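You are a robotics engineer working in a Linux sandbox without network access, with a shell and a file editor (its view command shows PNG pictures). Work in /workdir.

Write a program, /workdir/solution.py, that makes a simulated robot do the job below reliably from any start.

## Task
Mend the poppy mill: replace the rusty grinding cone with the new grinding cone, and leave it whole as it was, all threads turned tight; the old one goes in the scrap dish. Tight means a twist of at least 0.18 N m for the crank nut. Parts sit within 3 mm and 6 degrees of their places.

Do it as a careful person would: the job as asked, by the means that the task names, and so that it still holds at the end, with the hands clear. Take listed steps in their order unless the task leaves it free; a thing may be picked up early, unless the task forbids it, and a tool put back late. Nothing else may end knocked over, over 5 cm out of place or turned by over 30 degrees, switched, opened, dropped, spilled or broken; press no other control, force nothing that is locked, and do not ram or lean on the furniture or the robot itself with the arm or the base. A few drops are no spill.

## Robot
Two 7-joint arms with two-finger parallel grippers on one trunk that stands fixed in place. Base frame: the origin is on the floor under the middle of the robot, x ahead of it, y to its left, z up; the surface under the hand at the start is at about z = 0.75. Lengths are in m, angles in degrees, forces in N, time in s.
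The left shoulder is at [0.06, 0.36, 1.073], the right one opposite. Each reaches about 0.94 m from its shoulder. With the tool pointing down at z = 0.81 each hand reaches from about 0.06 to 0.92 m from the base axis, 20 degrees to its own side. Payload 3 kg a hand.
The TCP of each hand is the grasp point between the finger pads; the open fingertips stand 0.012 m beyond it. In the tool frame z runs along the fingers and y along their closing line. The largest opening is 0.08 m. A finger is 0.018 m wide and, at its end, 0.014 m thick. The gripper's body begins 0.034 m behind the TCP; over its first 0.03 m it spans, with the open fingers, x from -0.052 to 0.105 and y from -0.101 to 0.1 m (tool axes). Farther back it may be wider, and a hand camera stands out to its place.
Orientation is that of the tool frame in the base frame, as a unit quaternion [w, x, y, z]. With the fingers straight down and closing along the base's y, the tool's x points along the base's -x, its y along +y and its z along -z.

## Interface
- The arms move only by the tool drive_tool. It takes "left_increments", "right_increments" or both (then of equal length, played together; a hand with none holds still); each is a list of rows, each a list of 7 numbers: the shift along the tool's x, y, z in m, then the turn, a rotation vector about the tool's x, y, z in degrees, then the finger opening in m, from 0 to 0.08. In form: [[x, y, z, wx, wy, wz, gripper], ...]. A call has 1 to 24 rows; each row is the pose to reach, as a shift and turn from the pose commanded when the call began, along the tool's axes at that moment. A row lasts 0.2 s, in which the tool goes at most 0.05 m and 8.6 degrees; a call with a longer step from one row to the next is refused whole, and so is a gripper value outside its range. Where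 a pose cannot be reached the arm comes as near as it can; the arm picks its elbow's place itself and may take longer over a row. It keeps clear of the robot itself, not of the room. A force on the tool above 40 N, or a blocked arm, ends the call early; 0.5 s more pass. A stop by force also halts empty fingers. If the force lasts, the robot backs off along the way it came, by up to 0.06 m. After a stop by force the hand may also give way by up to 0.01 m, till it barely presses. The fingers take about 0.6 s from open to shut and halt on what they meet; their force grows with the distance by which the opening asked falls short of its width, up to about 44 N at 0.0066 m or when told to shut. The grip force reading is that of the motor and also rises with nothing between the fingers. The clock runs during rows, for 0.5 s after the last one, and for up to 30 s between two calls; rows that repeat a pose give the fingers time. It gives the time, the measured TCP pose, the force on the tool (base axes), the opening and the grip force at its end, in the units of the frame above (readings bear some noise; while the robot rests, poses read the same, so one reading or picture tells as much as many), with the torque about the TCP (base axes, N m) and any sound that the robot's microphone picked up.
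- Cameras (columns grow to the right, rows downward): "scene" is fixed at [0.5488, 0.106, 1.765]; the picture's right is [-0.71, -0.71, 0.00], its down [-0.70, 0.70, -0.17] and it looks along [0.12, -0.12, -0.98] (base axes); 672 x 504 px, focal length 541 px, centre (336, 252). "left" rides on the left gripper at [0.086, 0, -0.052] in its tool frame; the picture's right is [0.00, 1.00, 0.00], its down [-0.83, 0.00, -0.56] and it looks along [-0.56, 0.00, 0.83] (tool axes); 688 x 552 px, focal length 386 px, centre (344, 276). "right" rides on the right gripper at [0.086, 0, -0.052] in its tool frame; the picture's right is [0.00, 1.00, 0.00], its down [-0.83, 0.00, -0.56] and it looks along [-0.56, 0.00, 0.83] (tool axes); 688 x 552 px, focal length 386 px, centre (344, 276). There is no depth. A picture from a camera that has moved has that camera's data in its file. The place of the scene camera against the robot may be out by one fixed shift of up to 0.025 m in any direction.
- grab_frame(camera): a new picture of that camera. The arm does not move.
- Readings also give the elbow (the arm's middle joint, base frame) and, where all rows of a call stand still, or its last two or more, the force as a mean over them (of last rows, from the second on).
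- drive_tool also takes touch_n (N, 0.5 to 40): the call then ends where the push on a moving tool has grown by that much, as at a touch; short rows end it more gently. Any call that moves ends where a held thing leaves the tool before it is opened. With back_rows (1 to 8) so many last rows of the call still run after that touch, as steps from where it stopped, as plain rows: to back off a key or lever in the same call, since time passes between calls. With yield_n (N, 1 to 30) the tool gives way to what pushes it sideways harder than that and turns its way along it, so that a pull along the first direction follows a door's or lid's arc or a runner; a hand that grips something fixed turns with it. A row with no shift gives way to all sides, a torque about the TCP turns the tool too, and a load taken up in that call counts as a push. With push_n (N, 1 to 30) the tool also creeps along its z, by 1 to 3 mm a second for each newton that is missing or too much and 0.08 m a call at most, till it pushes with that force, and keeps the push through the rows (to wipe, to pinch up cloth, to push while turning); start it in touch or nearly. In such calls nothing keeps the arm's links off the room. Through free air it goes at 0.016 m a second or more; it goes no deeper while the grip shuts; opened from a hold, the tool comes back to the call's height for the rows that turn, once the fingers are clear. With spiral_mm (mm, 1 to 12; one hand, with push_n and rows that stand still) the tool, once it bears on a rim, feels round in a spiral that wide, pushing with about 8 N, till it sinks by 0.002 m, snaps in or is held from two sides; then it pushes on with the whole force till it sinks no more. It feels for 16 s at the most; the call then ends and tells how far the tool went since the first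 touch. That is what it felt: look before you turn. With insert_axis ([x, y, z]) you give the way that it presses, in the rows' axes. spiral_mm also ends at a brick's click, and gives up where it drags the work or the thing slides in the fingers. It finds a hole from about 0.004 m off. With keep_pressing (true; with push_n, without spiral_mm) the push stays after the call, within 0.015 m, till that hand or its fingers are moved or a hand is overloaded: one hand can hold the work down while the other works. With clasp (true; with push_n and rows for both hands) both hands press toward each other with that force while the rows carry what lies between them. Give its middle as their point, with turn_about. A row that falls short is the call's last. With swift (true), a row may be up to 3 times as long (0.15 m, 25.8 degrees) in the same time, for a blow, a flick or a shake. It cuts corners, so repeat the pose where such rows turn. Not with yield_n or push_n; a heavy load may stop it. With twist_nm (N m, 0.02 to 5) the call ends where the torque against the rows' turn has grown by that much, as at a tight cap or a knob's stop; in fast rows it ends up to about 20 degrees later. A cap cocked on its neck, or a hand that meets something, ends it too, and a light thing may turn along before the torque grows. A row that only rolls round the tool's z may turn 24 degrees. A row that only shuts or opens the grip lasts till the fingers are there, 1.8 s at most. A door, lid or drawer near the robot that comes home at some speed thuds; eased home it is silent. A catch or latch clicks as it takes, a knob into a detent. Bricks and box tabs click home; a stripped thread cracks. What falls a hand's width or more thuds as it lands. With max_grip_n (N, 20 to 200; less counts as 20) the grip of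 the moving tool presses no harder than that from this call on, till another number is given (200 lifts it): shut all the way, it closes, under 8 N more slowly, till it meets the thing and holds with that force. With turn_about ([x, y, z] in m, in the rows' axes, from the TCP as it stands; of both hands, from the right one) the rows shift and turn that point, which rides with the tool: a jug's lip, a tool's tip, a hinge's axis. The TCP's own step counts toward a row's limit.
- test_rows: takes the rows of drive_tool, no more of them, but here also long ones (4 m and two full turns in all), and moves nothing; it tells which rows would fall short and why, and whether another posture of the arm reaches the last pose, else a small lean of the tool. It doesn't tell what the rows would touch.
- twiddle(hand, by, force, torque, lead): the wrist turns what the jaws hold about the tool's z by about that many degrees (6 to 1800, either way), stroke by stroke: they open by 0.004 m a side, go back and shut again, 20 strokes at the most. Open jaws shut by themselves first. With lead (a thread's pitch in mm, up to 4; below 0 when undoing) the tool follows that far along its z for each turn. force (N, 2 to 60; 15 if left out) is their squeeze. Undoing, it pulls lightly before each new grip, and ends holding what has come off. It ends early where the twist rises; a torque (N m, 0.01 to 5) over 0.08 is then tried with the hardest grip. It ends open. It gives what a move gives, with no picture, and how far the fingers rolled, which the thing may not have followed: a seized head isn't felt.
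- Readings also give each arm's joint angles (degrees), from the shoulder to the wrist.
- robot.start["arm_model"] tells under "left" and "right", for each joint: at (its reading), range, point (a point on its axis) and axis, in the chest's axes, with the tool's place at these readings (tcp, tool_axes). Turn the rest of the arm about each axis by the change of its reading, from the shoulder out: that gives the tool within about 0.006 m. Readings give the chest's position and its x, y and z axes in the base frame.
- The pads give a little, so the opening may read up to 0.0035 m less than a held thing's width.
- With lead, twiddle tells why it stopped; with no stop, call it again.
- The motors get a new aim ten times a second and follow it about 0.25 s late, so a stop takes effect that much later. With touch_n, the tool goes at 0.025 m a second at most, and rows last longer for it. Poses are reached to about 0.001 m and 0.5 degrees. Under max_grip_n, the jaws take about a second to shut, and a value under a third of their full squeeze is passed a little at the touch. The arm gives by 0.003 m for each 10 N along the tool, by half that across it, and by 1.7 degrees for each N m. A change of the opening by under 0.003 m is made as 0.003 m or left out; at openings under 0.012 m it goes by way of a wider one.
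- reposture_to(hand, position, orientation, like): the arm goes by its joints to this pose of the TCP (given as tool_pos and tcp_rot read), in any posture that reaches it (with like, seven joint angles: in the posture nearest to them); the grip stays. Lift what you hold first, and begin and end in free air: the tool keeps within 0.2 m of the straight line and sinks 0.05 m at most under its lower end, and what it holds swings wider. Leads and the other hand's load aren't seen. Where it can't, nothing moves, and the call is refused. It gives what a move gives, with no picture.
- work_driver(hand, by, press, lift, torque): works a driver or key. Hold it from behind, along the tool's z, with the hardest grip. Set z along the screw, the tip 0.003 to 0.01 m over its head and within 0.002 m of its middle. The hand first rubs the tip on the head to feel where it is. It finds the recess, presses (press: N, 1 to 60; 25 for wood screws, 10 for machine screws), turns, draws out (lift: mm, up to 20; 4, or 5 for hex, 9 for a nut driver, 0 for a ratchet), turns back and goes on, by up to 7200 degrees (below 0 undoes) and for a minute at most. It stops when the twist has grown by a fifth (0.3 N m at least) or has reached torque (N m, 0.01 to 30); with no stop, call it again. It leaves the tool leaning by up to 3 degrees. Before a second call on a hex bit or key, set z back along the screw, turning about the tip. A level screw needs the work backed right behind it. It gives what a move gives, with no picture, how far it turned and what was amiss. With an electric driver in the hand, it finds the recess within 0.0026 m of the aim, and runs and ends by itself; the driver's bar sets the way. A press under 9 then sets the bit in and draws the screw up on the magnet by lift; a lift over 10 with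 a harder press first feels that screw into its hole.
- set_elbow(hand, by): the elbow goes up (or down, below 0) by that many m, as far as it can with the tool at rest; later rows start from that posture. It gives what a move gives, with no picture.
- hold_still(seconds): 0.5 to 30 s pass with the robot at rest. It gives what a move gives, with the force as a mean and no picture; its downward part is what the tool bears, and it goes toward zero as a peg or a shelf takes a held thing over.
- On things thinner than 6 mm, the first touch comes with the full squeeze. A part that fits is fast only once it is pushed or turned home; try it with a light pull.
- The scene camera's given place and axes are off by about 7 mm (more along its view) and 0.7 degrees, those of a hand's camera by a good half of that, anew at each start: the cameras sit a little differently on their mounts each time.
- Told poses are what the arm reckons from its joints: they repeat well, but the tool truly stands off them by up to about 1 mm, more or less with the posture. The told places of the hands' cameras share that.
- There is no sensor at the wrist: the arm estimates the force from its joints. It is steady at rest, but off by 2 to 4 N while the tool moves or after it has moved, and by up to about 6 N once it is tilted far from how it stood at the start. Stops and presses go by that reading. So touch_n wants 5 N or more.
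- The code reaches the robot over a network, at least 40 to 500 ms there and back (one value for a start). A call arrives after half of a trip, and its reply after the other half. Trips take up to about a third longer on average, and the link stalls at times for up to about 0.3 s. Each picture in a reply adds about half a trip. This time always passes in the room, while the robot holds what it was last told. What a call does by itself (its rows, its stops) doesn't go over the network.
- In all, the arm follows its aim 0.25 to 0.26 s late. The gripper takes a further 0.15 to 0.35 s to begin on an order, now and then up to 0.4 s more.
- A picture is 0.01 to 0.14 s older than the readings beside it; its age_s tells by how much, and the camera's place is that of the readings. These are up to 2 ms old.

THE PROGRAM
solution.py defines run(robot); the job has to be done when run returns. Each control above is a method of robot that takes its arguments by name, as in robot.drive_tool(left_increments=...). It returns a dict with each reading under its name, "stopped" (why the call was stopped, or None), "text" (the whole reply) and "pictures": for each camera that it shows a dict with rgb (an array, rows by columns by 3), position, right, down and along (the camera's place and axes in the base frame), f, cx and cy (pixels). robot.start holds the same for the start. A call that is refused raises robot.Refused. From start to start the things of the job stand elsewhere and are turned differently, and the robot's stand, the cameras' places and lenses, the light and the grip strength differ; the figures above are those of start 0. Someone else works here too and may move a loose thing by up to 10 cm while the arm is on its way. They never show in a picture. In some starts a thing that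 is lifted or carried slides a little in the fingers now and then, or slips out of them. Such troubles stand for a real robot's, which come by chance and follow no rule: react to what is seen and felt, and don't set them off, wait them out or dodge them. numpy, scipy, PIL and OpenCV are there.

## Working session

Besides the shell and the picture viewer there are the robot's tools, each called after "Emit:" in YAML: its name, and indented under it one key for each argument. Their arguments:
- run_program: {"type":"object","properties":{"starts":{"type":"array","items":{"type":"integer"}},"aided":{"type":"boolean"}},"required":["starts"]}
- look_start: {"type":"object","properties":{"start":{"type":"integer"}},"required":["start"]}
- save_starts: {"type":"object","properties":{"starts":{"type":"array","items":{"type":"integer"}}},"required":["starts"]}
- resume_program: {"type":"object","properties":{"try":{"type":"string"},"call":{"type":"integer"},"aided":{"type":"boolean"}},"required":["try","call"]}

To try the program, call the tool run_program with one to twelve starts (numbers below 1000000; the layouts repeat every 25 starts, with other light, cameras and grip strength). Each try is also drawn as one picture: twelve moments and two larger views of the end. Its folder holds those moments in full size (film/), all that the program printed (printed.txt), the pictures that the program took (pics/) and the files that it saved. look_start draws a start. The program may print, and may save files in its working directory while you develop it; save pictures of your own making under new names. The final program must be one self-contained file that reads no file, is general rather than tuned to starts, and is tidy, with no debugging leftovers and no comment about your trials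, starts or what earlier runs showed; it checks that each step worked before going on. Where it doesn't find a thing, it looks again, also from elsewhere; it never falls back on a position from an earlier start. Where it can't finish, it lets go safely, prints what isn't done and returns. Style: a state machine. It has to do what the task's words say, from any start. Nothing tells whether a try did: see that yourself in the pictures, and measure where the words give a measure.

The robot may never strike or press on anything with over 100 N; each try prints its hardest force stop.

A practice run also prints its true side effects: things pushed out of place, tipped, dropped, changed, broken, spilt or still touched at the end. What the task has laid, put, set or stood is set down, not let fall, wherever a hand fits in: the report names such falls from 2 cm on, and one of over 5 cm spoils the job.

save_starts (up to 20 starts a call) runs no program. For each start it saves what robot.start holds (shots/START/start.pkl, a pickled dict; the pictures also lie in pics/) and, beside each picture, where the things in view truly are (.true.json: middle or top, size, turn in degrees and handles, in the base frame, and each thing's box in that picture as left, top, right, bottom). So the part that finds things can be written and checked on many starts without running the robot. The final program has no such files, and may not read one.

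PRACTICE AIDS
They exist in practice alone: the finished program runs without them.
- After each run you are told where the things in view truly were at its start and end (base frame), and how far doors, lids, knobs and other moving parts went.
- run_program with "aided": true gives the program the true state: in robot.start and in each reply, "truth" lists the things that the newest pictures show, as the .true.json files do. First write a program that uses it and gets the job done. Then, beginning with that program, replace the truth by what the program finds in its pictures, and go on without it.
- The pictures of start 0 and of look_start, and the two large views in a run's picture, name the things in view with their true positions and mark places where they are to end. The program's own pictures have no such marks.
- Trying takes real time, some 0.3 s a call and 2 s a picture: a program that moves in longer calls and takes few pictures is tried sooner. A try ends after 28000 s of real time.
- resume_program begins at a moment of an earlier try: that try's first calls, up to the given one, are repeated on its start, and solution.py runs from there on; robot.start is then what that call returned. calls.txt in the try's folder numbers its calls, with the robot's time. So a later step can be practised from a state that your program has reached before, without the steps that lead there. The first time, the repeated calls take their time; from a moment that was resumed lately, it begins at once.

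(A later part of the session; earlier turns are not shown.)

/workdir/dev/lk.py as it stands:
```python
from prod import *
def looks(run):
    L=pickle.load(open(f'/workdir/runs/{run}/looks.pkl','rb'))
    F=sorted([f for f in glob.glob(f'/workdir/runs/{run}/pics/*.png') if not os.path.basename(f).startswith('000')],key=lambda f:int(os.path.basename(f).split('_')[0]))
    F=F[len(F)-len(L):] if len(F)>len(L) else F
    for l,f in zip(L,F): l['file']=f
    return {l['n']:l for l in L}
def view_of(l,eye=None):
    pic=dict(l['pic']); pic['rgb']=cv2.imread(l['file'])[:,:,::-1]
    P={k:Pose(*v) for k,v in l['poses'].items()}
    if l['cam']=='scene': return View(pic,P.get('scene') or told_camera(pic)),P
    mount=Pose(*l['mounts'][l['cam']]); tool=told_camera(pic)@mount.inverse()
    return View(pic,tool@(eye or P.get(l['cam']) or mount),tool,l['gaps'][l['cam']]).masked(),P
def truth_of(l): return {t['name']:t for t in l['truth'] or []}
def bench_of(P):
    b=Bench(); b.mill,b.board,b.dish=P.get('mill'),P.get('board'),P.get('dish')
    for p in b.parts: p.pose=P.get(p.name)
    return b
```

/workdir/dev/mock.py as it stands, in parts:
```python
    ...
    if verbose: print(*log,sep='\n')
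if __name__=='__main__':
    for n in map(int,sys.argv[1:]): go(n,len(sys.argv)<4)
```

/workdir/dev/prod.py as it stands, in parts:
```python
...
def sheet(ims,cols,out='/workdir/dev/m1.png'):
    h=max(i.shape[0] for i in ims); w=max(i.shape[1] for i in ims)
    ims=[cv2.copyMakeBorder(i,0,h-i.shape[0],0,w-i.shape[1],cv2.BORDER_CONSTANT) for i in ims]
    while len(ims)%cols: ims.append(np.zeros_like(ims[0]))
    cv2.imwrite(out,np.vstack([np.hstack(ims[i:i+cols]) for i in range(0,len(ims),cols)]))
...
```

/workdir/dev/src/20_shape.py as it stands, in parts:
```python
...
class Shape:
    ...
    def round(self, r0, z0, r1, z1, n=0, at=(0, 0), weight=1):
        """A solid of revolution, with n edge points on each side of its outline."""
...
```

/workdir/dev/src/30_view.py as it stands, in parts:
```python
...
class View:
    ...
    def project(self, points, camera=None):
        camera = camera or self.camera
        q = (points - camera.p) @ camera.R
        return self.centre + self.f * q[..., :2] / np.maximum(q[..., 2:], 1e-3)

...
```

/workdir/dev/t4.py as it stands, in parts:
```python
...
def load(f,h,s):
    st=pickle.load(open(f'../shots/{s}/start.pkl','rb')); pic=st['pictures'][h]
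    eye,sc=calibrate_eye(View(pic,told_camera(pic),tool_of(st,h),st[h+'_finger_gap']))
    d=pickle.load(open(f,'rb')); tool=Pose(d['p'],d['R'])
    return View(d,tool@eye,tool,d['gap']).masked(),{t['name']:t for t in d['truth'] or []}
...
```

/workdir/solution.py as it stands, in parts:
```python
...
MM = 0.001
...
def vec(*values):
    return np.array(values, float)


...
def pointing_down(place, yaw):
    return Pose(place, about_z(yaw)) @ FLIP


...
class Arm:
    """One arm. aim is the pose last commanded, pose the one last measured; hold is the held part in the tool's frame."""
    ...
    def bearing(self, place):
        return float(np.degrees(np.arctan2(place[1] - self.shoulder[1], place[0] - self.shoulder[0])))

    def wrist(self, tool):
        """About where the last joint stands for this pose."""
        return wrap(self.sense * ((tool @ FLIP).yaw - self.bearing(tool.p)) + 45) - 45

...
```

```bash
cd /workdir/runs; for s in 0 1 2 3 4 5 6 7 9 10 11 12; do echo "== $s"; grep -hE "DROPPED|measure_mill|TW " 014_start$s/log.txt | cut -c1-250 | sed -e "s/{'hand.*lead': -1.25}//" -e 's/ was .* true/ true/'; done
```

```text
== 0
[11 19]   measure_mill [764.7  19.7 761.8] y-89.6 t0.0 true [0.765, 0.02, 0.832] (0.5s)
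[14 92]    TW  -> [765.1  19.9 907.3] f[-1.7 -0.3 -1.1] gap41.4 gf0.1 q7 97.0 ['fingers rolled: -900.0', 'strokes: 6']
[15 155]    TW  -> [764.7  19.5 909.6] f[-2.3  0.2 -1.1] gap39.5 gf0.0 q7 96.9 ['fingers rolled: -720.0', 'strokes: 5']
[16 216]    TW  -> [765.2  19.7 918.6] f[-0.3 -0.2 -1.2] gap25.5 gf25.6 q7 107.0 ['fingers rolled: -730.0', 'strokes: 5', 'stopped: it has come off its thread and is still held']
[24 230] DROPPED crank nut True ([0.747, 0.035, 0.851], -150.0, 144)
[42 261] DROPPED crank False ([0.545, 0.209, 0.761], 146.0, 90)
[64 295] DROPPED bearing bridge False ([0.628, 0.147, 0.766], 9.0, 171)
[85 331] DROPPED rusty grinding cone False ([0.661, 0.107, 0.784], -56.0, 0)
[105 364] DROPPED new grinding cone True ([0.538, 0.032, 0.764], -43.0, 107)
== 1
[11 20]   measure_mill [765.8 -79.6 761.4] y-89.6 t0.0 true [0.765, -0.08, 0.832] (0.6s)
[14 96]    TW  -> [765.1 -80.3 908.1] f[-1.6 -0.2  0.3] gap41.6 gf0.0 q7 -195.9 ['fingers rolled: -1010.0', 'strokes: 6']
[15 160]    TW  -> [765.2 -80.2 910.7] f[-1.6  1.3  1. ] gap39.5 gf0.2 q7 -196.5 ['fingers rolled: -720.0', 'strokes: 5']
[16 220]    TW  -> [764.5 -80.6 918.2] f[-2.1  0.4 -0.4] gap25.5 gf21.8 q7 -197.5 ['fingers rolled: -720.0', 'strokes: 5', 'stopped: it has come off its thread and is still held
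[28 242] DROPPED crank nut False ([0.765, -0.08, 0.92], -150.0, 1)
[46 276] DROPPED crank False ([0.765, -0.122, 0.897], -90.0, 0)
[66 310] DROPPED new grinding cone True ([0.695, -0.246, 0.784], -116.0, 0)
== 2
[11 21]   measure_mill [765.3  20.3 762.4] y-89.9 t0.0 true [0.765, 0.02, 0.832] (0.5s)
[14 94]    TW  -> [765.4  20.8 907.1] f[-0.2 -0.3 -1.6] gap41.4 gf0.2 q7 106.2 ['fingers rolled: -910.0', 'strokes: 6']
[15 155]    TW  -> [765.4  19.7 909.5] f[-0.8  0.  -0.2] gap40.7 gf0.1 q7 108.2 ['fingers rolled: -720.0', 'strokes: 5']
[16 215]    TW  -> [765.9  19.8 916.8] f[-0.5 -0.9 -1.8] gap25.5 gf21.5 q7 99.0 ['fingers rolled: -710.0', 'strokes: 5', 'stopped: it has come off its thread and is still held']
[24 228] DROPPED crank nut False ([0.496, 0.166, 0.763], -147.0, 90)
[43 258] DROPPED crank False ([0.471, 0.017, 0.761], 20.0, 90)
[65 291] DROPPED bearing bridge False ([0.711, 0.136, 0.766], -4.0, 0)
[85 324] DROPPED rusty grinding cone False ([0.625, -0.077, 0.77], 78.0, 90)
[106 359] DROPPED new grinding cone True ([0.748, 0.024, 0.871], 116.0, 23)
== 3
[11 19]   measure_mill [764.2 -80.7 761. ] y-90.3 t0.0 true [0.765, -0.08, 0.832] (0.6s)
[14 94]    TW  -> [763.8 -80.4 905.9] f[-1.   0.  -0.2] gap41.3 gf0.1 q7 -196.1 ['fingers rolled: -1010.0', 'strokes: 6']
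[15 158]    TW  -> [764.4 -79.8 909.3] f[-1.1  0.  -0.5] gap41.5 gf0.0 q7 -196.1 ['fingers rolled: -720.0', 'strokes: 5']
[16 204]    TW  -> [763.9 -80.6 916.1] f[-1.6  0.7 -2.8] gap25.5 gf23.0 q7 -195.9 ['fingers rolled: -540.0', 'strokes: 4', 'stopped: it has come off its thread and is still held
[33 232] DROPPED crank False ([0.617, -0.218, 0.761], -111.0, 90)
[53 267] DROPPED bearing bridge False ([0.764, -0.08, 0.919], -90.0, 0)
[73 299] DROPPED new grinding cone False ([0.638, -0.216, 0.784], 93.0, 0)
== 4
[11 21]   measure_mill [764.3 -80.3 761.7] y-90.2 t0.0 true [0.765, -0.08, 0.832] (0.5s)
[14 94]    TW  -> [764.6 -80.5 908.3] f[ 1.8 -1.1  0. ] gap41.8 gf0.0 q7 -196.0 ['fingers rolled: -1010.0', 'strokes: 6']
[15 170]    TW  -> [764.5 -80.5 911.3] f[ 0.8 -1.   1.5] gap40.5 gf0.0 q7 -195.9 ['fingers rolled: -900.0', 'strokes: 6']
[16 202]    TW  -> [764.7 -80.8 918.3] f[ 0.5 -0.5 -0.5] gap25.5 gf20.5 q7 -196.0 ['fingers rolled: -360.0', 'strokes: 3', 'stopped: it has come off its thread and is still held
[27 220] DROPPED crank nut False ([0.685, -0.167, 0.77], 89.0, 180)
[46 254] DROPPED crank True ([0.587, 0.09, 0.761], -79.0, 90)
[68 292] DROPPED bearing bridge False ([0.6, -0.163, 0.763], 152.0, 173)
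[89 327] DROPPED rusty grinding cone False ([0.666, -0.065, 0.784], -118.0, 0)
[108 357] DROPPED new grinding cone True ([0.709, -0.086, 0.889], 152.0, 0)
== 5
[11 24]   measure_mill [764.8 -80.6 762. ] y-90.2 t0.0 true [0.765, -0.08, 0.832] (0.5s)
[14 98]    TW  -> [764.9 -79.8 907.3] f[-1.4  0.8  0.2] gap41.4 gf0.1 q7 -195.9 ['fingers rolled: -1010.0', 'strokes: 6']
[15 175]    TW  -> [765.2 -80.1 910.5] f[-0.9 -0.1  0.5] gap41.6 gf0.0 q7 -196.3 ['fingers rolled: -900.0', 'strokes: 6']
[16 207]    TW  -> [765.1 -80.1 916.6] f[-2.3  0.1 -0.9] gap25.6 gf22.7 q7 -196.5 ['fingers rolled: -360.0', 'strokes: 3', 'stopped: it has come off its thread and is still held
[27 230] DROPPED crank nut False ([0.731, -0.31, 0.77], -109.0, 180)
[47 269] DROPPED crank False ([0.497, -0.216, 0.761], -131.0, 90)
[70 315] DROPPED bearing bridge False ([0.681, -0.169, 0.772], 92.0, 148)
== 6
[11 24]   measure_mill [765.4  69.1 762.4] y-90.1 t0.0 true [0.765, 0.07, 0.832] (0.5s)
[14 98]    TW  -> [765.3  69.9 907. ] f[-0.3  0.6  0.1] gap41.4 gf0.0 q7 104.9 ['fingers rolled: -910.0', 'strokes: 6']
[15 162]    TW  -> [765.2  69.7 909. ] f[-1.3 -1.2 -0.8] gap41.6 gf0.0 q7 105.8 ['fingers rolled: -720.0', 'strokes: 5']
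[16 224]    TW  -> [765.4  69.7 915.7] f[-0.2  0.  -0.1] gap25.4 gf26.6 q7 106.8 ['fingers rolled: -720.0', 'strokes: 5', 'stopped: it has come off its thread and is still held']
[25 241] DROPPED crank nut False ([0.646, 0.143, 0.773], -161.0, 42)
[44 274] DROPPED crank False ([0.624, 0.069, 0.767], -19.0, 90)
[66 310] DROPPED bearing bridge False ([0.494, 0.023, 0.754], -36.0, 0)
[89 354] DROPPED rusty grinding cone True ([0.758, 0.053, 0.871], 173.0, 19)
[109 394] DROPPED new grinding cone True ([0.644, 0.015, 0.776], 96.0, 105)
== 7
[11 22]   measure_mill [765.3  19.5 762.2] y-90.0 t0.0 true [0.765, 0.02, 0.832] (0.5s)
[14 96]    TW  -> [765.3  19.8 907.4] f[0.6 0.2 0.1] gap41.4 gf0.1 q7 96.5 ['fingers rolled: -900.0', 'strokes: 6']
[15 159]    TW  -> [765.2  20.  909.6] f[-0.3 -1.5  0.2] gap39.5 gf0.0 q7 105.9 ['fingers rolled: -730.0', 'strokes: 5']
[16 220]    TW  -> [765.7  20.4 916.9] f[ 1.1 -0.4 -1.1] gap25.5 gf24.8 q7 107.1 ['fingers rolled: -720.0', 'strokes: 5', 'stopped: it has come off its thread and is still held']
[24 233] DROPPED crank nut False ([0.566, 0.091, 0.761], -154.0, 42)
[43 265] DROPPED crank False ([0.621, 0.087, 0.767], 159.0, 90)
[65 299] DROPPED bearing bridge False ([0.765, 0.02, 0.918], -90.0, 0)
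[85 336] DROPPED new grinding cone True ([0.642, -0.051, 0.784], 161.0, 0)
== 9
[11 20]   measure_mill [765.1  19.8 761.9] y-89.8 t0.0 true [0.765, 0.02, 0.832] (0.4s)
[14 92]    TW  -> [765.   20.5 907.2] f[-0.2 -0.1 -0.1] gap41.6 gf0.1 q7 97.3 ['fingers rolled: -900.0', 'strokes: 6']
[15 154]    TW  -> [764.8  19.2 910.1] f[0.7 0.6 0.1] gap40.6 gf0.1 q7 99.0 ['fingers rolled: -720.0', 'strokes: 5']
[16 214]    TW  -> [764.9  18.5 918.4] f[ 1.6  2.1 -1.8] gap25.4 gf24.5 q7 98.9 ['fingers rolled: -720.0', 'strokes: 5', 'stopped: it has come off its thread and is still held']
[25 230] DROPPED crank nut False ([0.569, 0.229, 0.763], 32.0, 90)
[44 259] DROPPED crank False ([0.433, 0.144, 0.761], -37.0, 90)
[66 292] DROPPED bearing bridge False ([0.685, 0.222, 0.784], -59.0, 0)
[94 340] DROPPED new grinding cone True ([0.569, -0.057, 0.772], 37.0, 0)
== 10
[11 22]   measure_mill [765.1  19.6 761.9] y-90.2 t0.0 true [0.765, 0.02, 0.832] (0.5s)
[14 95]    TW  -> [765.1  19.7 906.9] f[ 0.9  0.1 -1.1] gap41.1 gf0.1 q7 96.2 ['fingers rolled: -900.0', 'strokes: 6']
[15 159]    TW  -> [764.9  19.7 909.9] f[-0.4  0.7 -2.6] gap40.6 gf0.1 q7 106.2 ['fingers rolled: -730.0', 'strokes: 5']
[16 220]    TW  -> [765.   19.5 917.1] f[-0.8  1.9 -1.6] gap25.5 gf22.7 q7 106.6 ['fingers rolled: -720.0', 'strokes: 5', 'stopped: it has come off its thread and is still held']
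[24 235] DROPPED crank nut True ([0.68, -0.032, 0.772], -32.0, 17)
[43 270] DROPPED crank True ([0.737, 0.035, 0.885], -83.0, 29)
[63 304] DROPPED new grinding cone True ([0.724, 0.029, 0.874], -131.0, 82)
== 11
[11 20]   measure_mill [764.7 -80.  762.4] y-90.1 t0.0 true [0.765, -0.08, 0.832] (0.5s)
[14 96]    TW  -> [765.2 -79.8 908.5] f[-0.3 -0.7  0.1] gap41.6 gf0.0 q7 -196.0 ['fingers rolled: -1010.0', 'strokes: 6']
[15 159]    TW  -> [765.2 -79.8 910.9] f[-1.7 -0.5  0.2] gap40.6 gf0.1 q7 -196.9 ['fingers rolled: -720.0', 'strokes: 5']
[16 206]    TW  -> [765.3 -80.4 918.4] f[-1.3 -0.3 -0.4] gap25.6 gf22.4 q7 -187.8 ['fingers rolled: -530.0', 'strokes: 4', 'stopped: it has come off its thread and is still held
[27 226] DROPPED crank nut False ([0.566, -0.472, 0.758], 64.0, 0)
[47 263] DROPPED crank True ([0.53, -0.033, 0.761], -32.0, 90)
[69 302] DROPPED bearing bridge False ([0.532, -0.058, 0.761], -117.0, 4)
== 12
[11 20]   measure_mill [765.3 -80.  762. ] y-90.0 t0.0 true [0.765, -0.08, 0.832] (0.5s)
[14 94]    TW  -> [765.4 -80.  908.6] f[ 1.9  0.9 -1.9] gap41.2 gf0.0 q7 -195.7 ['fingers rolled: -1010.0', 'strokes: 6']
[15 170]    TW  -> [765.1 -80.2 911.3] f[1.5 2.  0.2] gap41.4 gf0.0 q7 -196.6 ['fingers rolled: -900.0', 'strokes: 6']
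[16 202]    TW  -> [765.2 -80.5 918.9] f[ 0.2  1.  -4.2] gap25.5 gf25.1 q7 -197.2 ['fingers rolled: -360.0', 'strokes: 3', 'stopped: it has come off its thread and is still held
[25 219] DROPPED crank nut False ([0.797, 0.02, 0.775], 7.0, 90)
[45 256] DROPPED crank False ([0.559, -0.304, 0.761], 159.0, 90)
[66 289] DROPPED bearing bridge False ([0.585, -0.244, 0.77], -125.0, 3)
[88 326] DROPPED rusty grinding cone True ([0.745, -0.094, 0.875], -143.0, 39)
[108 356] DROPPED new grinding cone False ([0.534, -0.094, 0.764], 51.0, 107)
```

```bash
cd /workdir/runs; for s in 3 9 11; do echo == $s; n=$(grep -n "after_slip" 014_start$s/log.txt | head -1 | cut -d: -f1); sed -n "$((n-5)),$((n+3))p" 014_start$s/log.txt | cut -c1-240; done; for s in 5 11; do echo == $s; n=$(grep -n "back_off" 014_start$s/log.txt | head -1 | cut -d: -f1); sed -n "$((n-4)),$((n+6))p" 014_start$s/log.txt | cut -c1-330; done
```

```text
== 3
[17 205]    r 1r [0. 0. 0.] [0. 0. 0.] g0  -> [763.9 -80.6 916. ] f[-1.8  0.9 -2.7] tz-0.2 gap25.5 gf37.9 q7 -195.9  
[17 205] STATE lift crank nut
[18 206]    r 3r [ -0.1   0.1 -10.9] [-0. -0.  0.] g0 {'touch_n': 20} -> [763.9 -80.4 927.3] f[-1.3  1.1 -0.8] tz-0.28 gap25.5 gf38.9 q7 -196.1  
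[19 206]   measure_hold crank nut q0.83 was [ 0.3  0.2 14. ] now [ 0.6 -0.2 14.2] t0.9 [764.3 -80.9 913. ] y-90.3 t0.5 ERR [-0.7 -0.9 -1. ] true [765. -80. 922.] y29.0 t0 (0.2s)
[20 211]    r 21r [-64.1 -97.2  -2.3] [ 21.8   9.8 143. ] g0  -> [648.1 -69.5 929.6] f[-1.3  0.9 -0.7] tz-0.25 gap7.5 gf0.0 q7 -60.0 row 21: the held thing left the tool ['heard: thud']
[20 211] STATE after_slip crank nut
[20 211] MISHAP The crank nut slipped out of the fingers.
[21 212]    r 2r [-11.5 -10.6 -49. ] [-0.  0.  0.] g0  -> [648.1 -69.4 981.1] f[-0.9  0.3 -0.5] tz-0.08 gap0.0 gf29.4 q7 -61.1  
[21 212] STATE pick crank
== 9
[76 309]    l 9r [-0.  0. 35.] [-0. -0.  0.] g38 {'touch_n': 10} -> [764.5  20.5 869.7] f[-0.9 -0.4 -0.5] tz-0.13 gap37.6 gf0.0 q7 -36.3  
[77 310]    l 1r [0. 0. 0.] [0. 0. 0.] g0  -> [764.5  20.4 869.8] f[-1.  -0.4 -0.3] tz-0.13 gap17.5 gf31.9 q7 -36.3  
[77 310] STATE lift rusty grinding cone
[78 314]    l 21r [ -1.1   0.1 -83.4] [-0. -0.  0.] g0 {'touch_n': 20} -> [764.6  21.  910.8] f[-4.5  2.4 -3.1] tz-0.1 gap7.3 gf31.0 q7 -36.1 row 13: TOUCH 
[79 315]    l 13r [ -0.7   0.  -49.8] [-0. -0.  0.] g0 {'touch_n': 20} -> [764.4  20.  928.9] f[ 0.7 -0.8 -0.4] tz0.12 gap0.0 gf24.4 q7 -35.6 row 6: the held thing left the tool 
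[79 315] STATE after_slip rusty grinding cone
[79 315] MISHAP The rusty grinding cone slipped out of the fingers.
[80 317]    l 2r [ -0.6   0.1 -53. ] [0. 0. 0.] g0  -> [764.3  20.5 981.5] f[-0.2  1.4 -0.3] tz-0.12 gap0.0 gf24.5 q7 -34.2  
[80 317] STATE pick new grinding cone
== 11
[80 322]    r 9r [ 0.  0. 35.] [ 0. -0. -0.] g38 {'touch_n': 10} -> [764.5 -80.  869.4] f[-1.2 -0.4  0.7] tz0.01 gap37.6 gf0.0 q7 17.2  
[81 323]    r 1r [0. 0. 0.] [0. 0. 0.] g0  -> [764.6 -80.2 869.4] f[-1.2 -0.4  0.9] tz-0.08 gap16.3 gf37.9 q7 16.6  
[81 323] STATE lift rusty grinding cone
[82 327]    r 21r [ -0.1   0.1 -81. ] [ 0. -0.  0.] g0 {'touch_n': 20} -> [763.9 -80.2 903.9] f[-3.9 -1.6 -2.8] tz-0.03 gap7.4 gf38.0 q7 16.3 row 13: TOUCH 
[83 328]    r 15r [ -0.1   0.1 -58.4] [ 0. -0. -0.] g0 {'touch_n': 20} -> [765.2 -79.2 929. ] f[-1.4 -0.2 -0.7] tz0.08 gap0.0 gf29.9 q7 16.2 row 7: the held thing left the tool 
[83 328] STATE after_slip rusty grinding cone
[83 328] MISHAP The rusty grinding cone slipped out of the fingers.
[84 329]    r 2r [ -0.2   0.  -53.4] [-0.  0. -0.] g0  -> [765.6 -82.5 946.6] f[-2.3 -0.8 -1.4] tz0.11 gap0.0 gf29.6 q7 16.7  ['right hand out of reach, approached as far as the arm can: row 1 (row 1: joint 1 at its end (1 is at the shoulde
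[84 329] STATE back_off rusty grinding cone
== 5
[81 337]    r 1r [0. 0. 0.] [0. 0. 0.] g0  -> [764.8 -80.5 868.7] f[-1.3  0.9  0. ] tz0.19 gap16.8 gf29.5 q7 17.7  
[81 337] STATE lift rusty grinding cone
[82 342]    r 21r [ -0.3  -0.4 -83.4] [0. 0. 0.] g0 {'touch_n': 20} -> [765.1 -80.6 951.9] f[-0.9  0.5 -1.4] tz-0.24 gap16.8 gf29.2 q7 16.9  
[83 343]    r 2r [-0.  -0.  -7.9] [0. 0. 0.] g0 {'touch_n': 20} -> [765.3 -82.2 956.3] f[-0.4  0.9 -2.5] tz-0.26 gap16.8 gf29.1 q7 16.7  ['right hand out of reach, approached as far as the arm can: row 2 (row 2: joint 1 at its end (1 is at the shoulder); short by 0.004']
[83 343] STATE back_off rusty grinding cone
[83 343] MISHAP A move was stopped short.
[84 345]    r 3r [ -0.1  -0.1 -20. ] [-0.  0.  0.] g0  -> [764.8 -83.8 966.7] f[-0.5  0.5 -1.1] tz-0.08 gap16.8 gf29.0 q7 16.6  ['right hand out of reach, approached as far as the arm can: row 2 (row 2: joint 1 at its end (1 is at the shoulder); short by 0.004']
[84 345] STATE back_off rusty grinding cone
[84 345] MISHAP A move was stopped short.
[85 347]    r 3r [ -0.1  -0.1 -20. ] [-0.  0.  0.] g0  -> [764.8 -83.5 976. ] f[-0.2 -0.3 -2.1] tz-0.07 gap16.8 gf29.4 q7 16.8  ['right hand out of reach, approached as far as the arm can: row 2 (row 2: joint 1 at its end (1 is at the shoulder); short by 0.003']
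[85 347] STATE back_off rusty grinding cone
== 11
[83 328]    r 15r [ -0.1   0.1 -58.4] [ 0. -0. -0.] g0 {'touch_n': 20} -> [765.2 -79.2 929. ] f[-1.4 -0.2 -0.7] tz0.08 gap0.0 gf29.9 q7 16.2 row 7: the held thing left the tool 
[83 328] STATE after_slip rusty grinding cone
[83 328] MISHAP The rusty grinding cone slipped out of the fingers.
[84 329]    r 2r [ -0.2   0.  -53.4] [-0.  0. -0.] g0  -> [765.6 -82.5 946.6] f[-2.3 -0.8 -1.4] tz0.11 gap0.0 gf29.6 q7 16.7  ['right hand out of reach, approached as far as the arm can: row 1 (row 1: joint 1 at its end (1 is at the shoulder); short by 0.009']
[84 329] STATE back_off rusty grinding cone
[84 329] MISHAP A move was stopped short.
[85 331]    r 1r [0. 0. 0.] [0. 0. 0.] g30  -> [765.8 -81.1 946.5] f[-2.  -0.5 -0.1] tz-0.04 gap30.0 gf0.1 q7 16.6  
[86 332]    r 5r [  0.   0. -45.] [-0. -0. -0.] g30  -> [765.4 -82.3 958.4] f[-1.9 -1.2 -1.4] tz-0.1 gap30.0 gf0.1 q7 16.4  ['right hand out of reach, approached as far as the arm can: row 2 (row 2: joint 1 at its end (1 is at the shoulder); short by 0.007']
[86 332] STATE back_off rusty grinding cone
[86 332] MISHAP A move was stopped short.
[87 333]    r 5r [  0.   0. -45.] [ 0. -0.  0.] g30  -> [766.1 -83.3 966.4] f[-1.6  0.4 -0.2] tz0.05 gap30.0 gf0.1 q7 16.6  ['right hand out of reach, approached as far as the arm can: row 2 (row 2: joint 1 at its end (1 is at the shoulder); short by 0.009']
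```

```bash
cd /workdir/dev; python - <<'E'
from lk import *
st=pickle.load(open('../shots/0/start.pkl','rb'))
for h in('left','right'):
    m=st['arm_model'][h]; print(h); 
    for k in m: print(' ',k,np.round(np.array(m[k],float),3).tolist())
ims=[]
for run in('014_start1','014_start3','014_start7'):
    L=looks(run); l=[l for l in L.values() if l['cam']=='scene']
    for x in (l[0],l[-1]): ims.append(cv2.imread(x['file'])); print(run,x['n'],[t['name'] for t in x['truth']])
sheet(ims[::2]+ims[1::2],3)
E
grep -h "out of reach" ../runs/014_start5/log.txt | head -1
```

```text
left
  at [2.95, -11.4, 5.26, 132.81, 1.2, 58.57, 7.47]
  range [[-164.0, 164.0], [-99.0, 99.0], [-164.0, 164.0], [6.0, 174.0], [-164.0, 164.0], [-33.0, 179.0], [-209.0, 119.0]]
  point [[0.06, 0.36, 0.0], [0.06, 0.36, 0.0], [-0.002, 0.363, 0.31], [0.078, 0.352, 0.326], [0.445, 0.302, 0.196], [0.445, 0.302, 0.196], [0.532, 0.29, 0.089]]
  axis [[0.0, 0.0, -1.0], [0.051, 0.999, 0.0], [0.197, -0.01, -0.98], [0.141, 0.99, 0.018], [-0.846, 0.111, 0.522], [0.13, 0.992, 0.0], [0.0, -0.0, 1.0]]
  slides [0.0, 0.0, 0.0, 0.0, 0.0, 0.0, 0.0]
  tcp [0.532, 0.29, -0.011]
  tool_axes [[-1.0, 0.0, 0.0], [0.0, 1.0, 0.0], [-0.0, 0.0, -1.0]]
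right
  at [4.69, 2.1, 0.3, 115.66, -0.04, 62.23, 5.07]
  range [[-164.0, 164.0], [-99.0, 99.0], [-164.0, 164.0], [6.0, 174.0], [-164.0, 164.0], [-33.0, 179.0], [-209.0, 119.0]]
  point [[0.06, -0.36, 0.0], [0.06, -0.36, 0.0], [0.072, -0.359, 0.316], [0.154, -0.352, 0.313], [0.53, -0.319, 0.207], [0.53, -0.319, 0.207], [0.618, -0.311, 0.1]]
  axis [[0.0, 0.0, 1.0], [-0.082, 0.997, 0.0], [0.037, 0.003, 0.999], [-0.087, 0.996, 0.0], [0.882, 0.077, -0.466], [-0.087, 0.996, -0.0], [0.0, -0.0, -1.0]]
  slides [0.0, 0.0, 0.0, 0.0, 0.0, 0.0, 0.0]
  tcp [0.618, -0.311, -0.0]
  tool_axes [[-1.0, 0.001, -0.0], [0.001, 1.0, -0.0], [0.0, -0.0, -1.0]]
014_start1 3 ['grinding cone', 'bearing bridge', 'mill crank', 'crank nut', 'rusty grinding cone', 'dish']
014_start1 66 []
014_start3 3 ['grinding cone', 'bearing bridge', 'mill crank', 'crank nut', 'rusty grinding cone', 'dish']
014_start3 73 []
014_start7 3 ['grinding cone', 'bearing bridge', 'mill crank', 'crank nut', 'rusty grinding cone', 'dish']
014_start7 85 []
[83 343]    r 2r [-0.  -0.  -7.9] [0. 0. 0.] g0 {'touch_n': 20} -> [765.3 -82.2 956.3] f[-0.4  0.9 -2.5] tz-0.26 gap16.8 gf29.1 q7 16.7  ['right hand out of reach, approached as far as the arm can: row 2 (row 2: joint 1 at its end (1 is at the shoulder); short by 0.004']
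```

View /workdir/dev/m1.png

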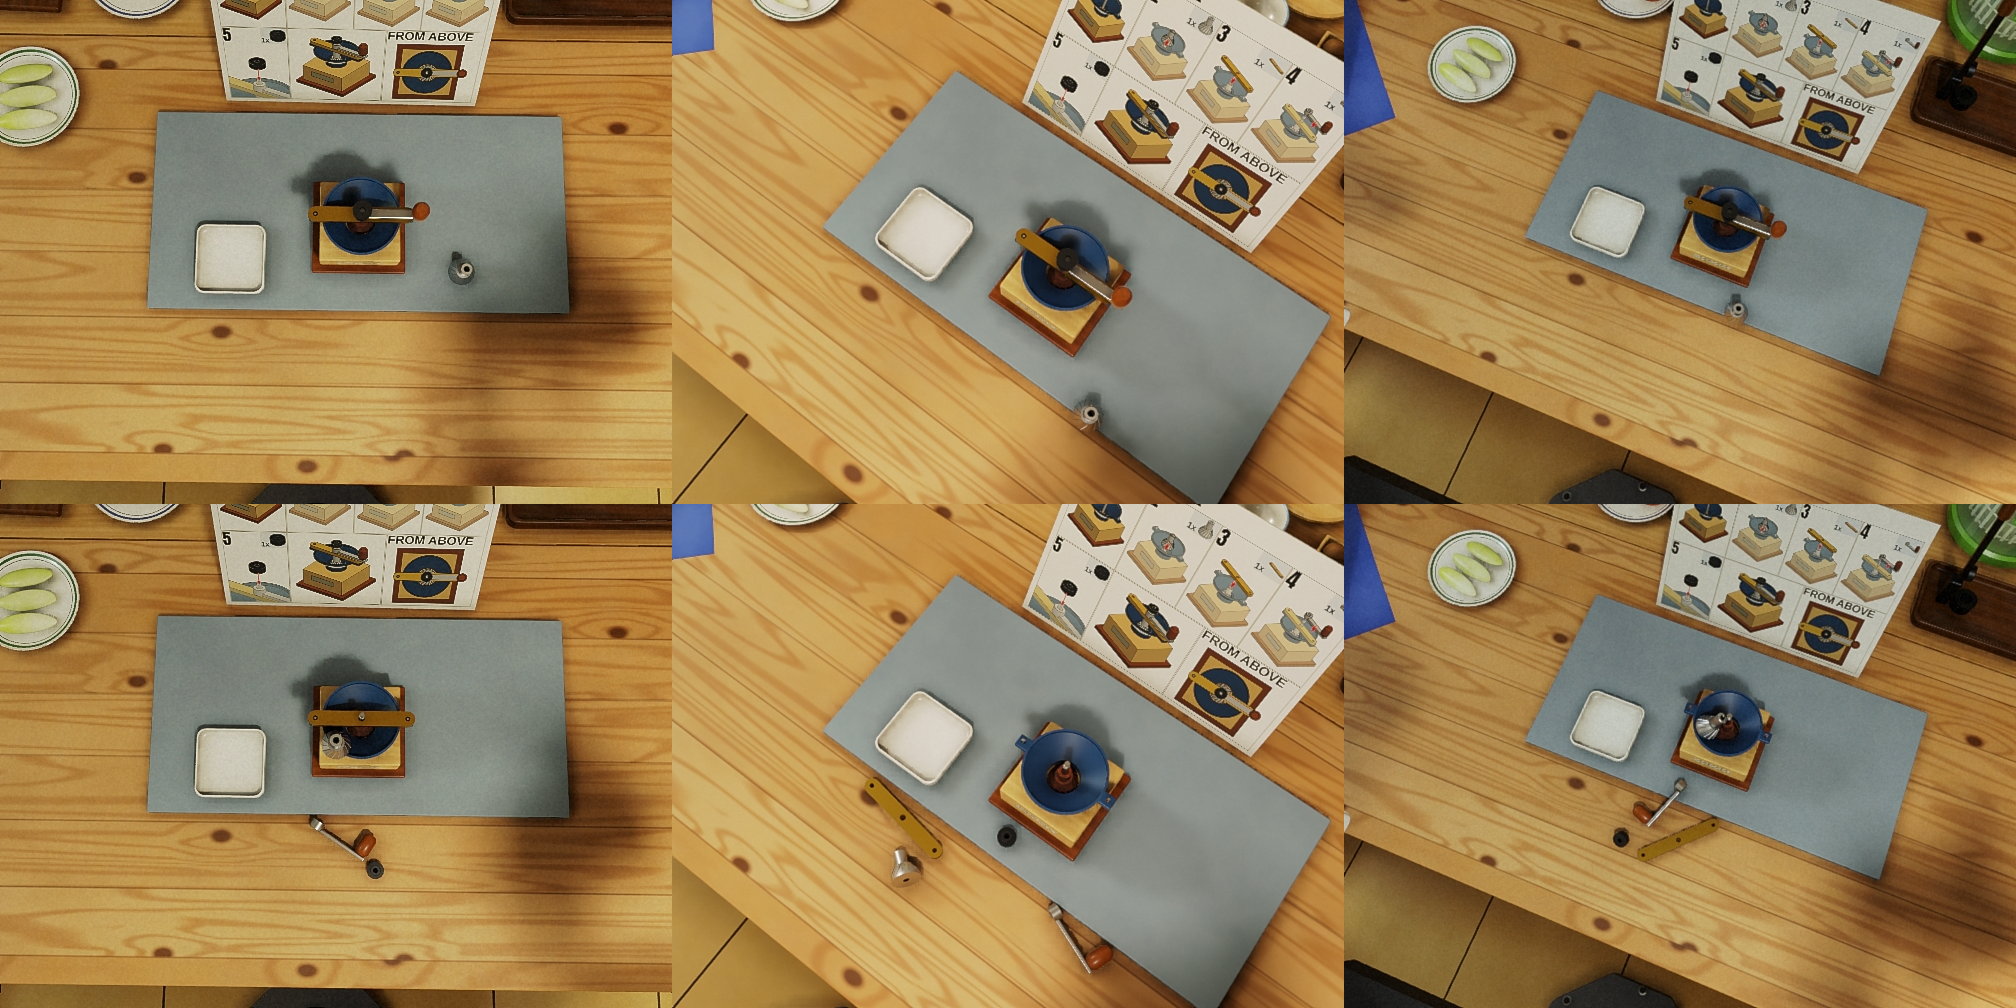

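```bash
cd /workdir; python - <<'E'
import re
for s in (5,11):
    P=[]
    for l in open(f'runs/014_start{s}/log.txt'):
        m=re.match(r'\[(\d+) \d+\]    r \d+r .*?-> \[(.*?)\].* q7 (\S+)',l)
        if m and int(m[1])<80: P.append((int(m[1]),[round(float(x)) for x in m[2].split()],round(float(m[3]))))
    out=[];last=None
    for n,p,q in P:
        if last is None or max(abs(a-b) for a,b in zip(p,last))>40: out.append(f'{n}:{p}{q}'); last=p
    print(s,' '.join(out))
E
cat > dev/e10.py <<'E'


def run(robot):
    arm=Arm(robot,'right')
    last={}
    f=robot.drive_tool
    class R:
        start=robot.start
        def drive_tool(s,**k): last['o']=f(**k); return last['o']
    arm.robot=R()
    def go(x,y,z,yaw=0):
        p=vec(x,y,z)*MM
        try: arm.go(pointing_down(p,arm.bearing(p)+yaw) if z!=1080 else arm.rest,0.048 if z==1080 else 0.04)
        except Blocked: print('blocked')
        o=last['o']; print((x,y,z,yaw),np.round(o['right_joint angles']).astype(int).tolist())
    for k in range(3):
        go(400,-460,1080); go(765,-80,930,(0,70,-20)[k]); go(540,-200+60*k,930); go(540,-200+60*k,982); go(400,-460,1080); go(500,-216,890,60); go(480,-230,890,-60); go(480,-230,982,-60)
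    o=last['o']; t=o['clock']; q=o['right_joint angles']
    o=robot.reposture_to(hand='right',position=o['right_tool_pos'],orientation=o['right_tcp_rot'],like=[arm.sense*-arm.bearing(arm.pose.p),0,0,120,0,60,arm.wrist(arm.pose)])
    print(o['clock']-t,o['right_joint angles'],o['right_tool_pos'],o['text'][-300:])
E
cat dev/src/[0-5]*.py dev/e10.py > solution.py
```

```text
5 2:[400, -460, 1080]-11 4:[694, -81, 1009]3 6:[765, -80, 952]-73 13:[765, -81, 904]77 20:[765, -80, 947]-197 21:[741, -121, 948]-48 26:[401, -460, 1080]4 28:[721, -324, 902]-76 35:[765, -81, 942]-78 39:[765, -80, 892]-89 43:[565, -146, 930]17 44:[620, -178, 935]10 45:[620, -179, 982]12 46:[402, -459, 1080]19 48:[492, -240, 890]-23 55:[765, -81, 924]-43 59:[764, -80, 877]-43 61:[764, -80, 924]-43 64:[677, -193, 930]94 67:[697, -150, 942]118 69:[401, -461, 1080]35 71:[680, -199, 901]-23 77:[765, -80, 914]17
11 2:[400, -459, 1080]-11 4:[689, -86, 1018]2 6:[764, -79, 952]-74 13:[765, -80, 905]77 21:[682, -172, 933]-37 22:[610, -249, 934]103 25:[592, -237, 982]102 26:[401, -461, 1080]7 28:[551, -484, 890]-80 34:[558, -448, 946]32 35:[764, -80, 945]-80 39:[764, -80, 892]-81 45:[727, -81, 982]30 46:[402, -461, 1081]-38 48:[533, -55, 891]-34 55:[765, -80, 925]-43 59:[764, -80, 878]-42 61:[763, -79, 925]-43 64:[553, -29, 931]-10 67:[571, -70, 983]-16 68:[401, -462, 1080]31 70:[533, -73, 890]-18 77:[765, -80, 915]17
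```

Emit:
run_program:
  starts: [5]
  aided: true

```text
start 5: the program ran to its end; ended at 67 s after 25 calls; force stops 0; side effects: none; picture: runs/015_start5/film.png
truly, at the start (base frame, m): grinding cone middle [0.645, -0.118, 0.784], turned 54.0 degrees; bearing bridge middle [0.765, -0.08, 0.871], turned -90.0 degrees; mill crank middle [0.765, -0.122, 0.897], turned -90.0 degrees; crank nut middle [0.765, -0.08, 0.898], turned -90.0 degrees; rusty grinding cone middle [0.765, -0.08, 0.844], turned -90.0 degrees; dish top [0.71, 0.125, 0.766], turned -90.0 degrees; scrap dish middle [0.71, 0.125, 0.771], turned -90.0 degrees; poppy mill middle [0.765, -0.08, 0.832], turned -90.0 degrees
truly, at the end (base frame, m): grinding cone middle [0.645, -0.118, 0.784], turned 54.0 degrees; bearing bridge middle [0.765, -0.08, 0.871], turned -90.0 degrees; mill crank middle [0.765, -0.122, 0.897], turned -90.0 degrees; crank nut middle [0.765, -0.08, 0.898], turned -90.0 degrees; rusty grinding cone middle [0.765, -0.08, 0.844], turned -90.0 degrees; dish top [0.71, 0.125, 0.766], turned -90.0 degrees; poppy mill middle [0.765, -0.08, 0.832], turned -90.0 degrees; mill work board middle [0.795, -0.08, 0.756], turned -90.0 degrees; scrap dish middle [0.71, 0.125, 0.771], turned -90.0 degrees
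(400, -460, 1080, 0) [-5, -36, -10, 151, -7, 65, -11]
(765, -80, 930, 0) [18, 48, 6, 68, -5, 65, 2]
(540, -200, 930, 0) [12, 5, 7, 136, -1, 39, 0]
(540, -200, 982, 0) [12, 0, 7, 133, 0, 47, 0]
(400, -460, 1080, 0) [-5, -36, -10, 151, -6, 65, -11]
(500, -216, 890, 60) [21, 4, -3, 145, 1, 31, -60]
(480, -230, 890, -60) [23, 1, -6, 149, 0, 30, 60]
(480, -230, 982, -60) [23, -11, -6, 146, -2, 46, 61]
(400, -460, 1080, 0) [16, -41, -29, 150, -20, 68, 1]
(765, -80, 930, 70) [32, 49, -16, 67, 13, 66, -76]
(540, -140, 930, 0) [56, 10, -32, 131, 8, 41, -5]
(540, -140, 982, 0) [57, 4, -32, 129, 3, 48, -2]
(400, -460, 1080, 0) [28, -46, -38, 150, -28, 71, 8]
(500, -216, 890, 60) [79, 9, -59, 144, 14, 32, -70]
(480, -230, 890, -60) [105, 21, -84, 147, 36, 37, 34]
(480, -230, 982, -60) [128, 30, -111, 144, 35, 54, 34]
(400, -460, 1080, 0) [125, 43, -146, 150, 25, 70, -38]
(765, -80, 930, -20) [48, 56, -45, 66, 38, 71, 4]
(540, -80, 930, 0) [84, 21, -55, 124, 24, 46, -17]
(540, -80, 982, 0) [88, 14, -60, 123, 16, 51, -11]
(400, -460, 1080, 0) [42, -56, -49, 148, -39, 79, 18]
(500, -216, 890, 60) [114, -36, -99, 141, -52, 47, -24]
(480, -230, 890, -60) [113, -8, -98, 149, -16, 31, 72]
(480, -230, 982, -60) [80, -23, -63, 144, -27, 50, 80]
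3.8000000000000043 [8.4, -11.1, 8.8, 145.5, 2.5, 45.6, 58.2] [0.4801, -0.2301, 0.9807] 0.9, 0.7]
right_wrist_torque: [-0.08, -0.08, 0.02]
right_finger_gap: 0.08
right_grasp_force: 0.0
right_joint angles: [8.4, -11.1, 8.8, 145.5, 2.5, 45.6, 58.2]
right_elbow: [0.077, -0.345, 1.3991]
chest position: [0.0001, 0.0001, 1.0731]
chest axes: [[1.0, 0.0, 0.0], [0.0, 1.0, 0.0], [0.0, 0.0, 1.0]]
```

```bash
cd /workdir/dev; cat > ds.py <<'E'
from lk import *
NAMES={'crank nut':'crank nut','crank':'mill crank','bearing bridge':'bearing bridge','rusty grinding cone':'rusty grinding cone','new grinding cone':'grinding cone'}
CENTRE={'crank nut':(0,0,8),'crank':(41.4,0,21),'bearing bridge':(0,0,4.5),'rusty grinding cone':(0,0,22),'new grinding cone':(0,0,22)}
def samples():
    out=[]
    for s in (0,1,2,3,4,5,6,7,9,10,11,12):
        L=list(looks(f'014_start{s}').values())
        for i,l in enumerate(L):
            if l['cam']=='scene' and l['state']=='dropped' and i+3<len(L) and all(x['state']=='dropped' and x['cam']!='scene' for x in L[i+1:i+4]):
                ts=[truth_of(x).get(NAMES[l['part']]) for x in L[i+1:i+4]]; ts=[t for t in ts if t]
                if len(ts)>=2 and truth_of(l): out.append(dict(s=s,part=l['part'],first=L[0],scene=l,hands=L[i+1:i+4],t=ts[-1]))
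    return out
if __name__=='__main__':
    S=samples(); ims=[]
    for k,x in sorted(enumerate(S),key=lambda e:e[1]['part']):
        v,P=view_of(x['hands'][1]); c=v.project(vec(*x['t']['centre'])); r=130 if x['part'] in('crank','bearing bridge') else 75
        im=cv2.getRectSubPix(cv2.imread(x['hands'][1]['file']),(2*r,2*r),tuple(map(float,c))); im=cv2.resize(im,(220,220),interpolation=cv2.INTER_AREA if r>110 else cv2.INTER_CUBIC)
        cv2.putText(im,f"{k} s{x['s']} t{x['t']['tilt']}",(2,12),0,0.45,(0,255,0),1); ims.append(im)
    print(len(S)); sheet(ims,8)
E
python ds.py
```

```text
41
```

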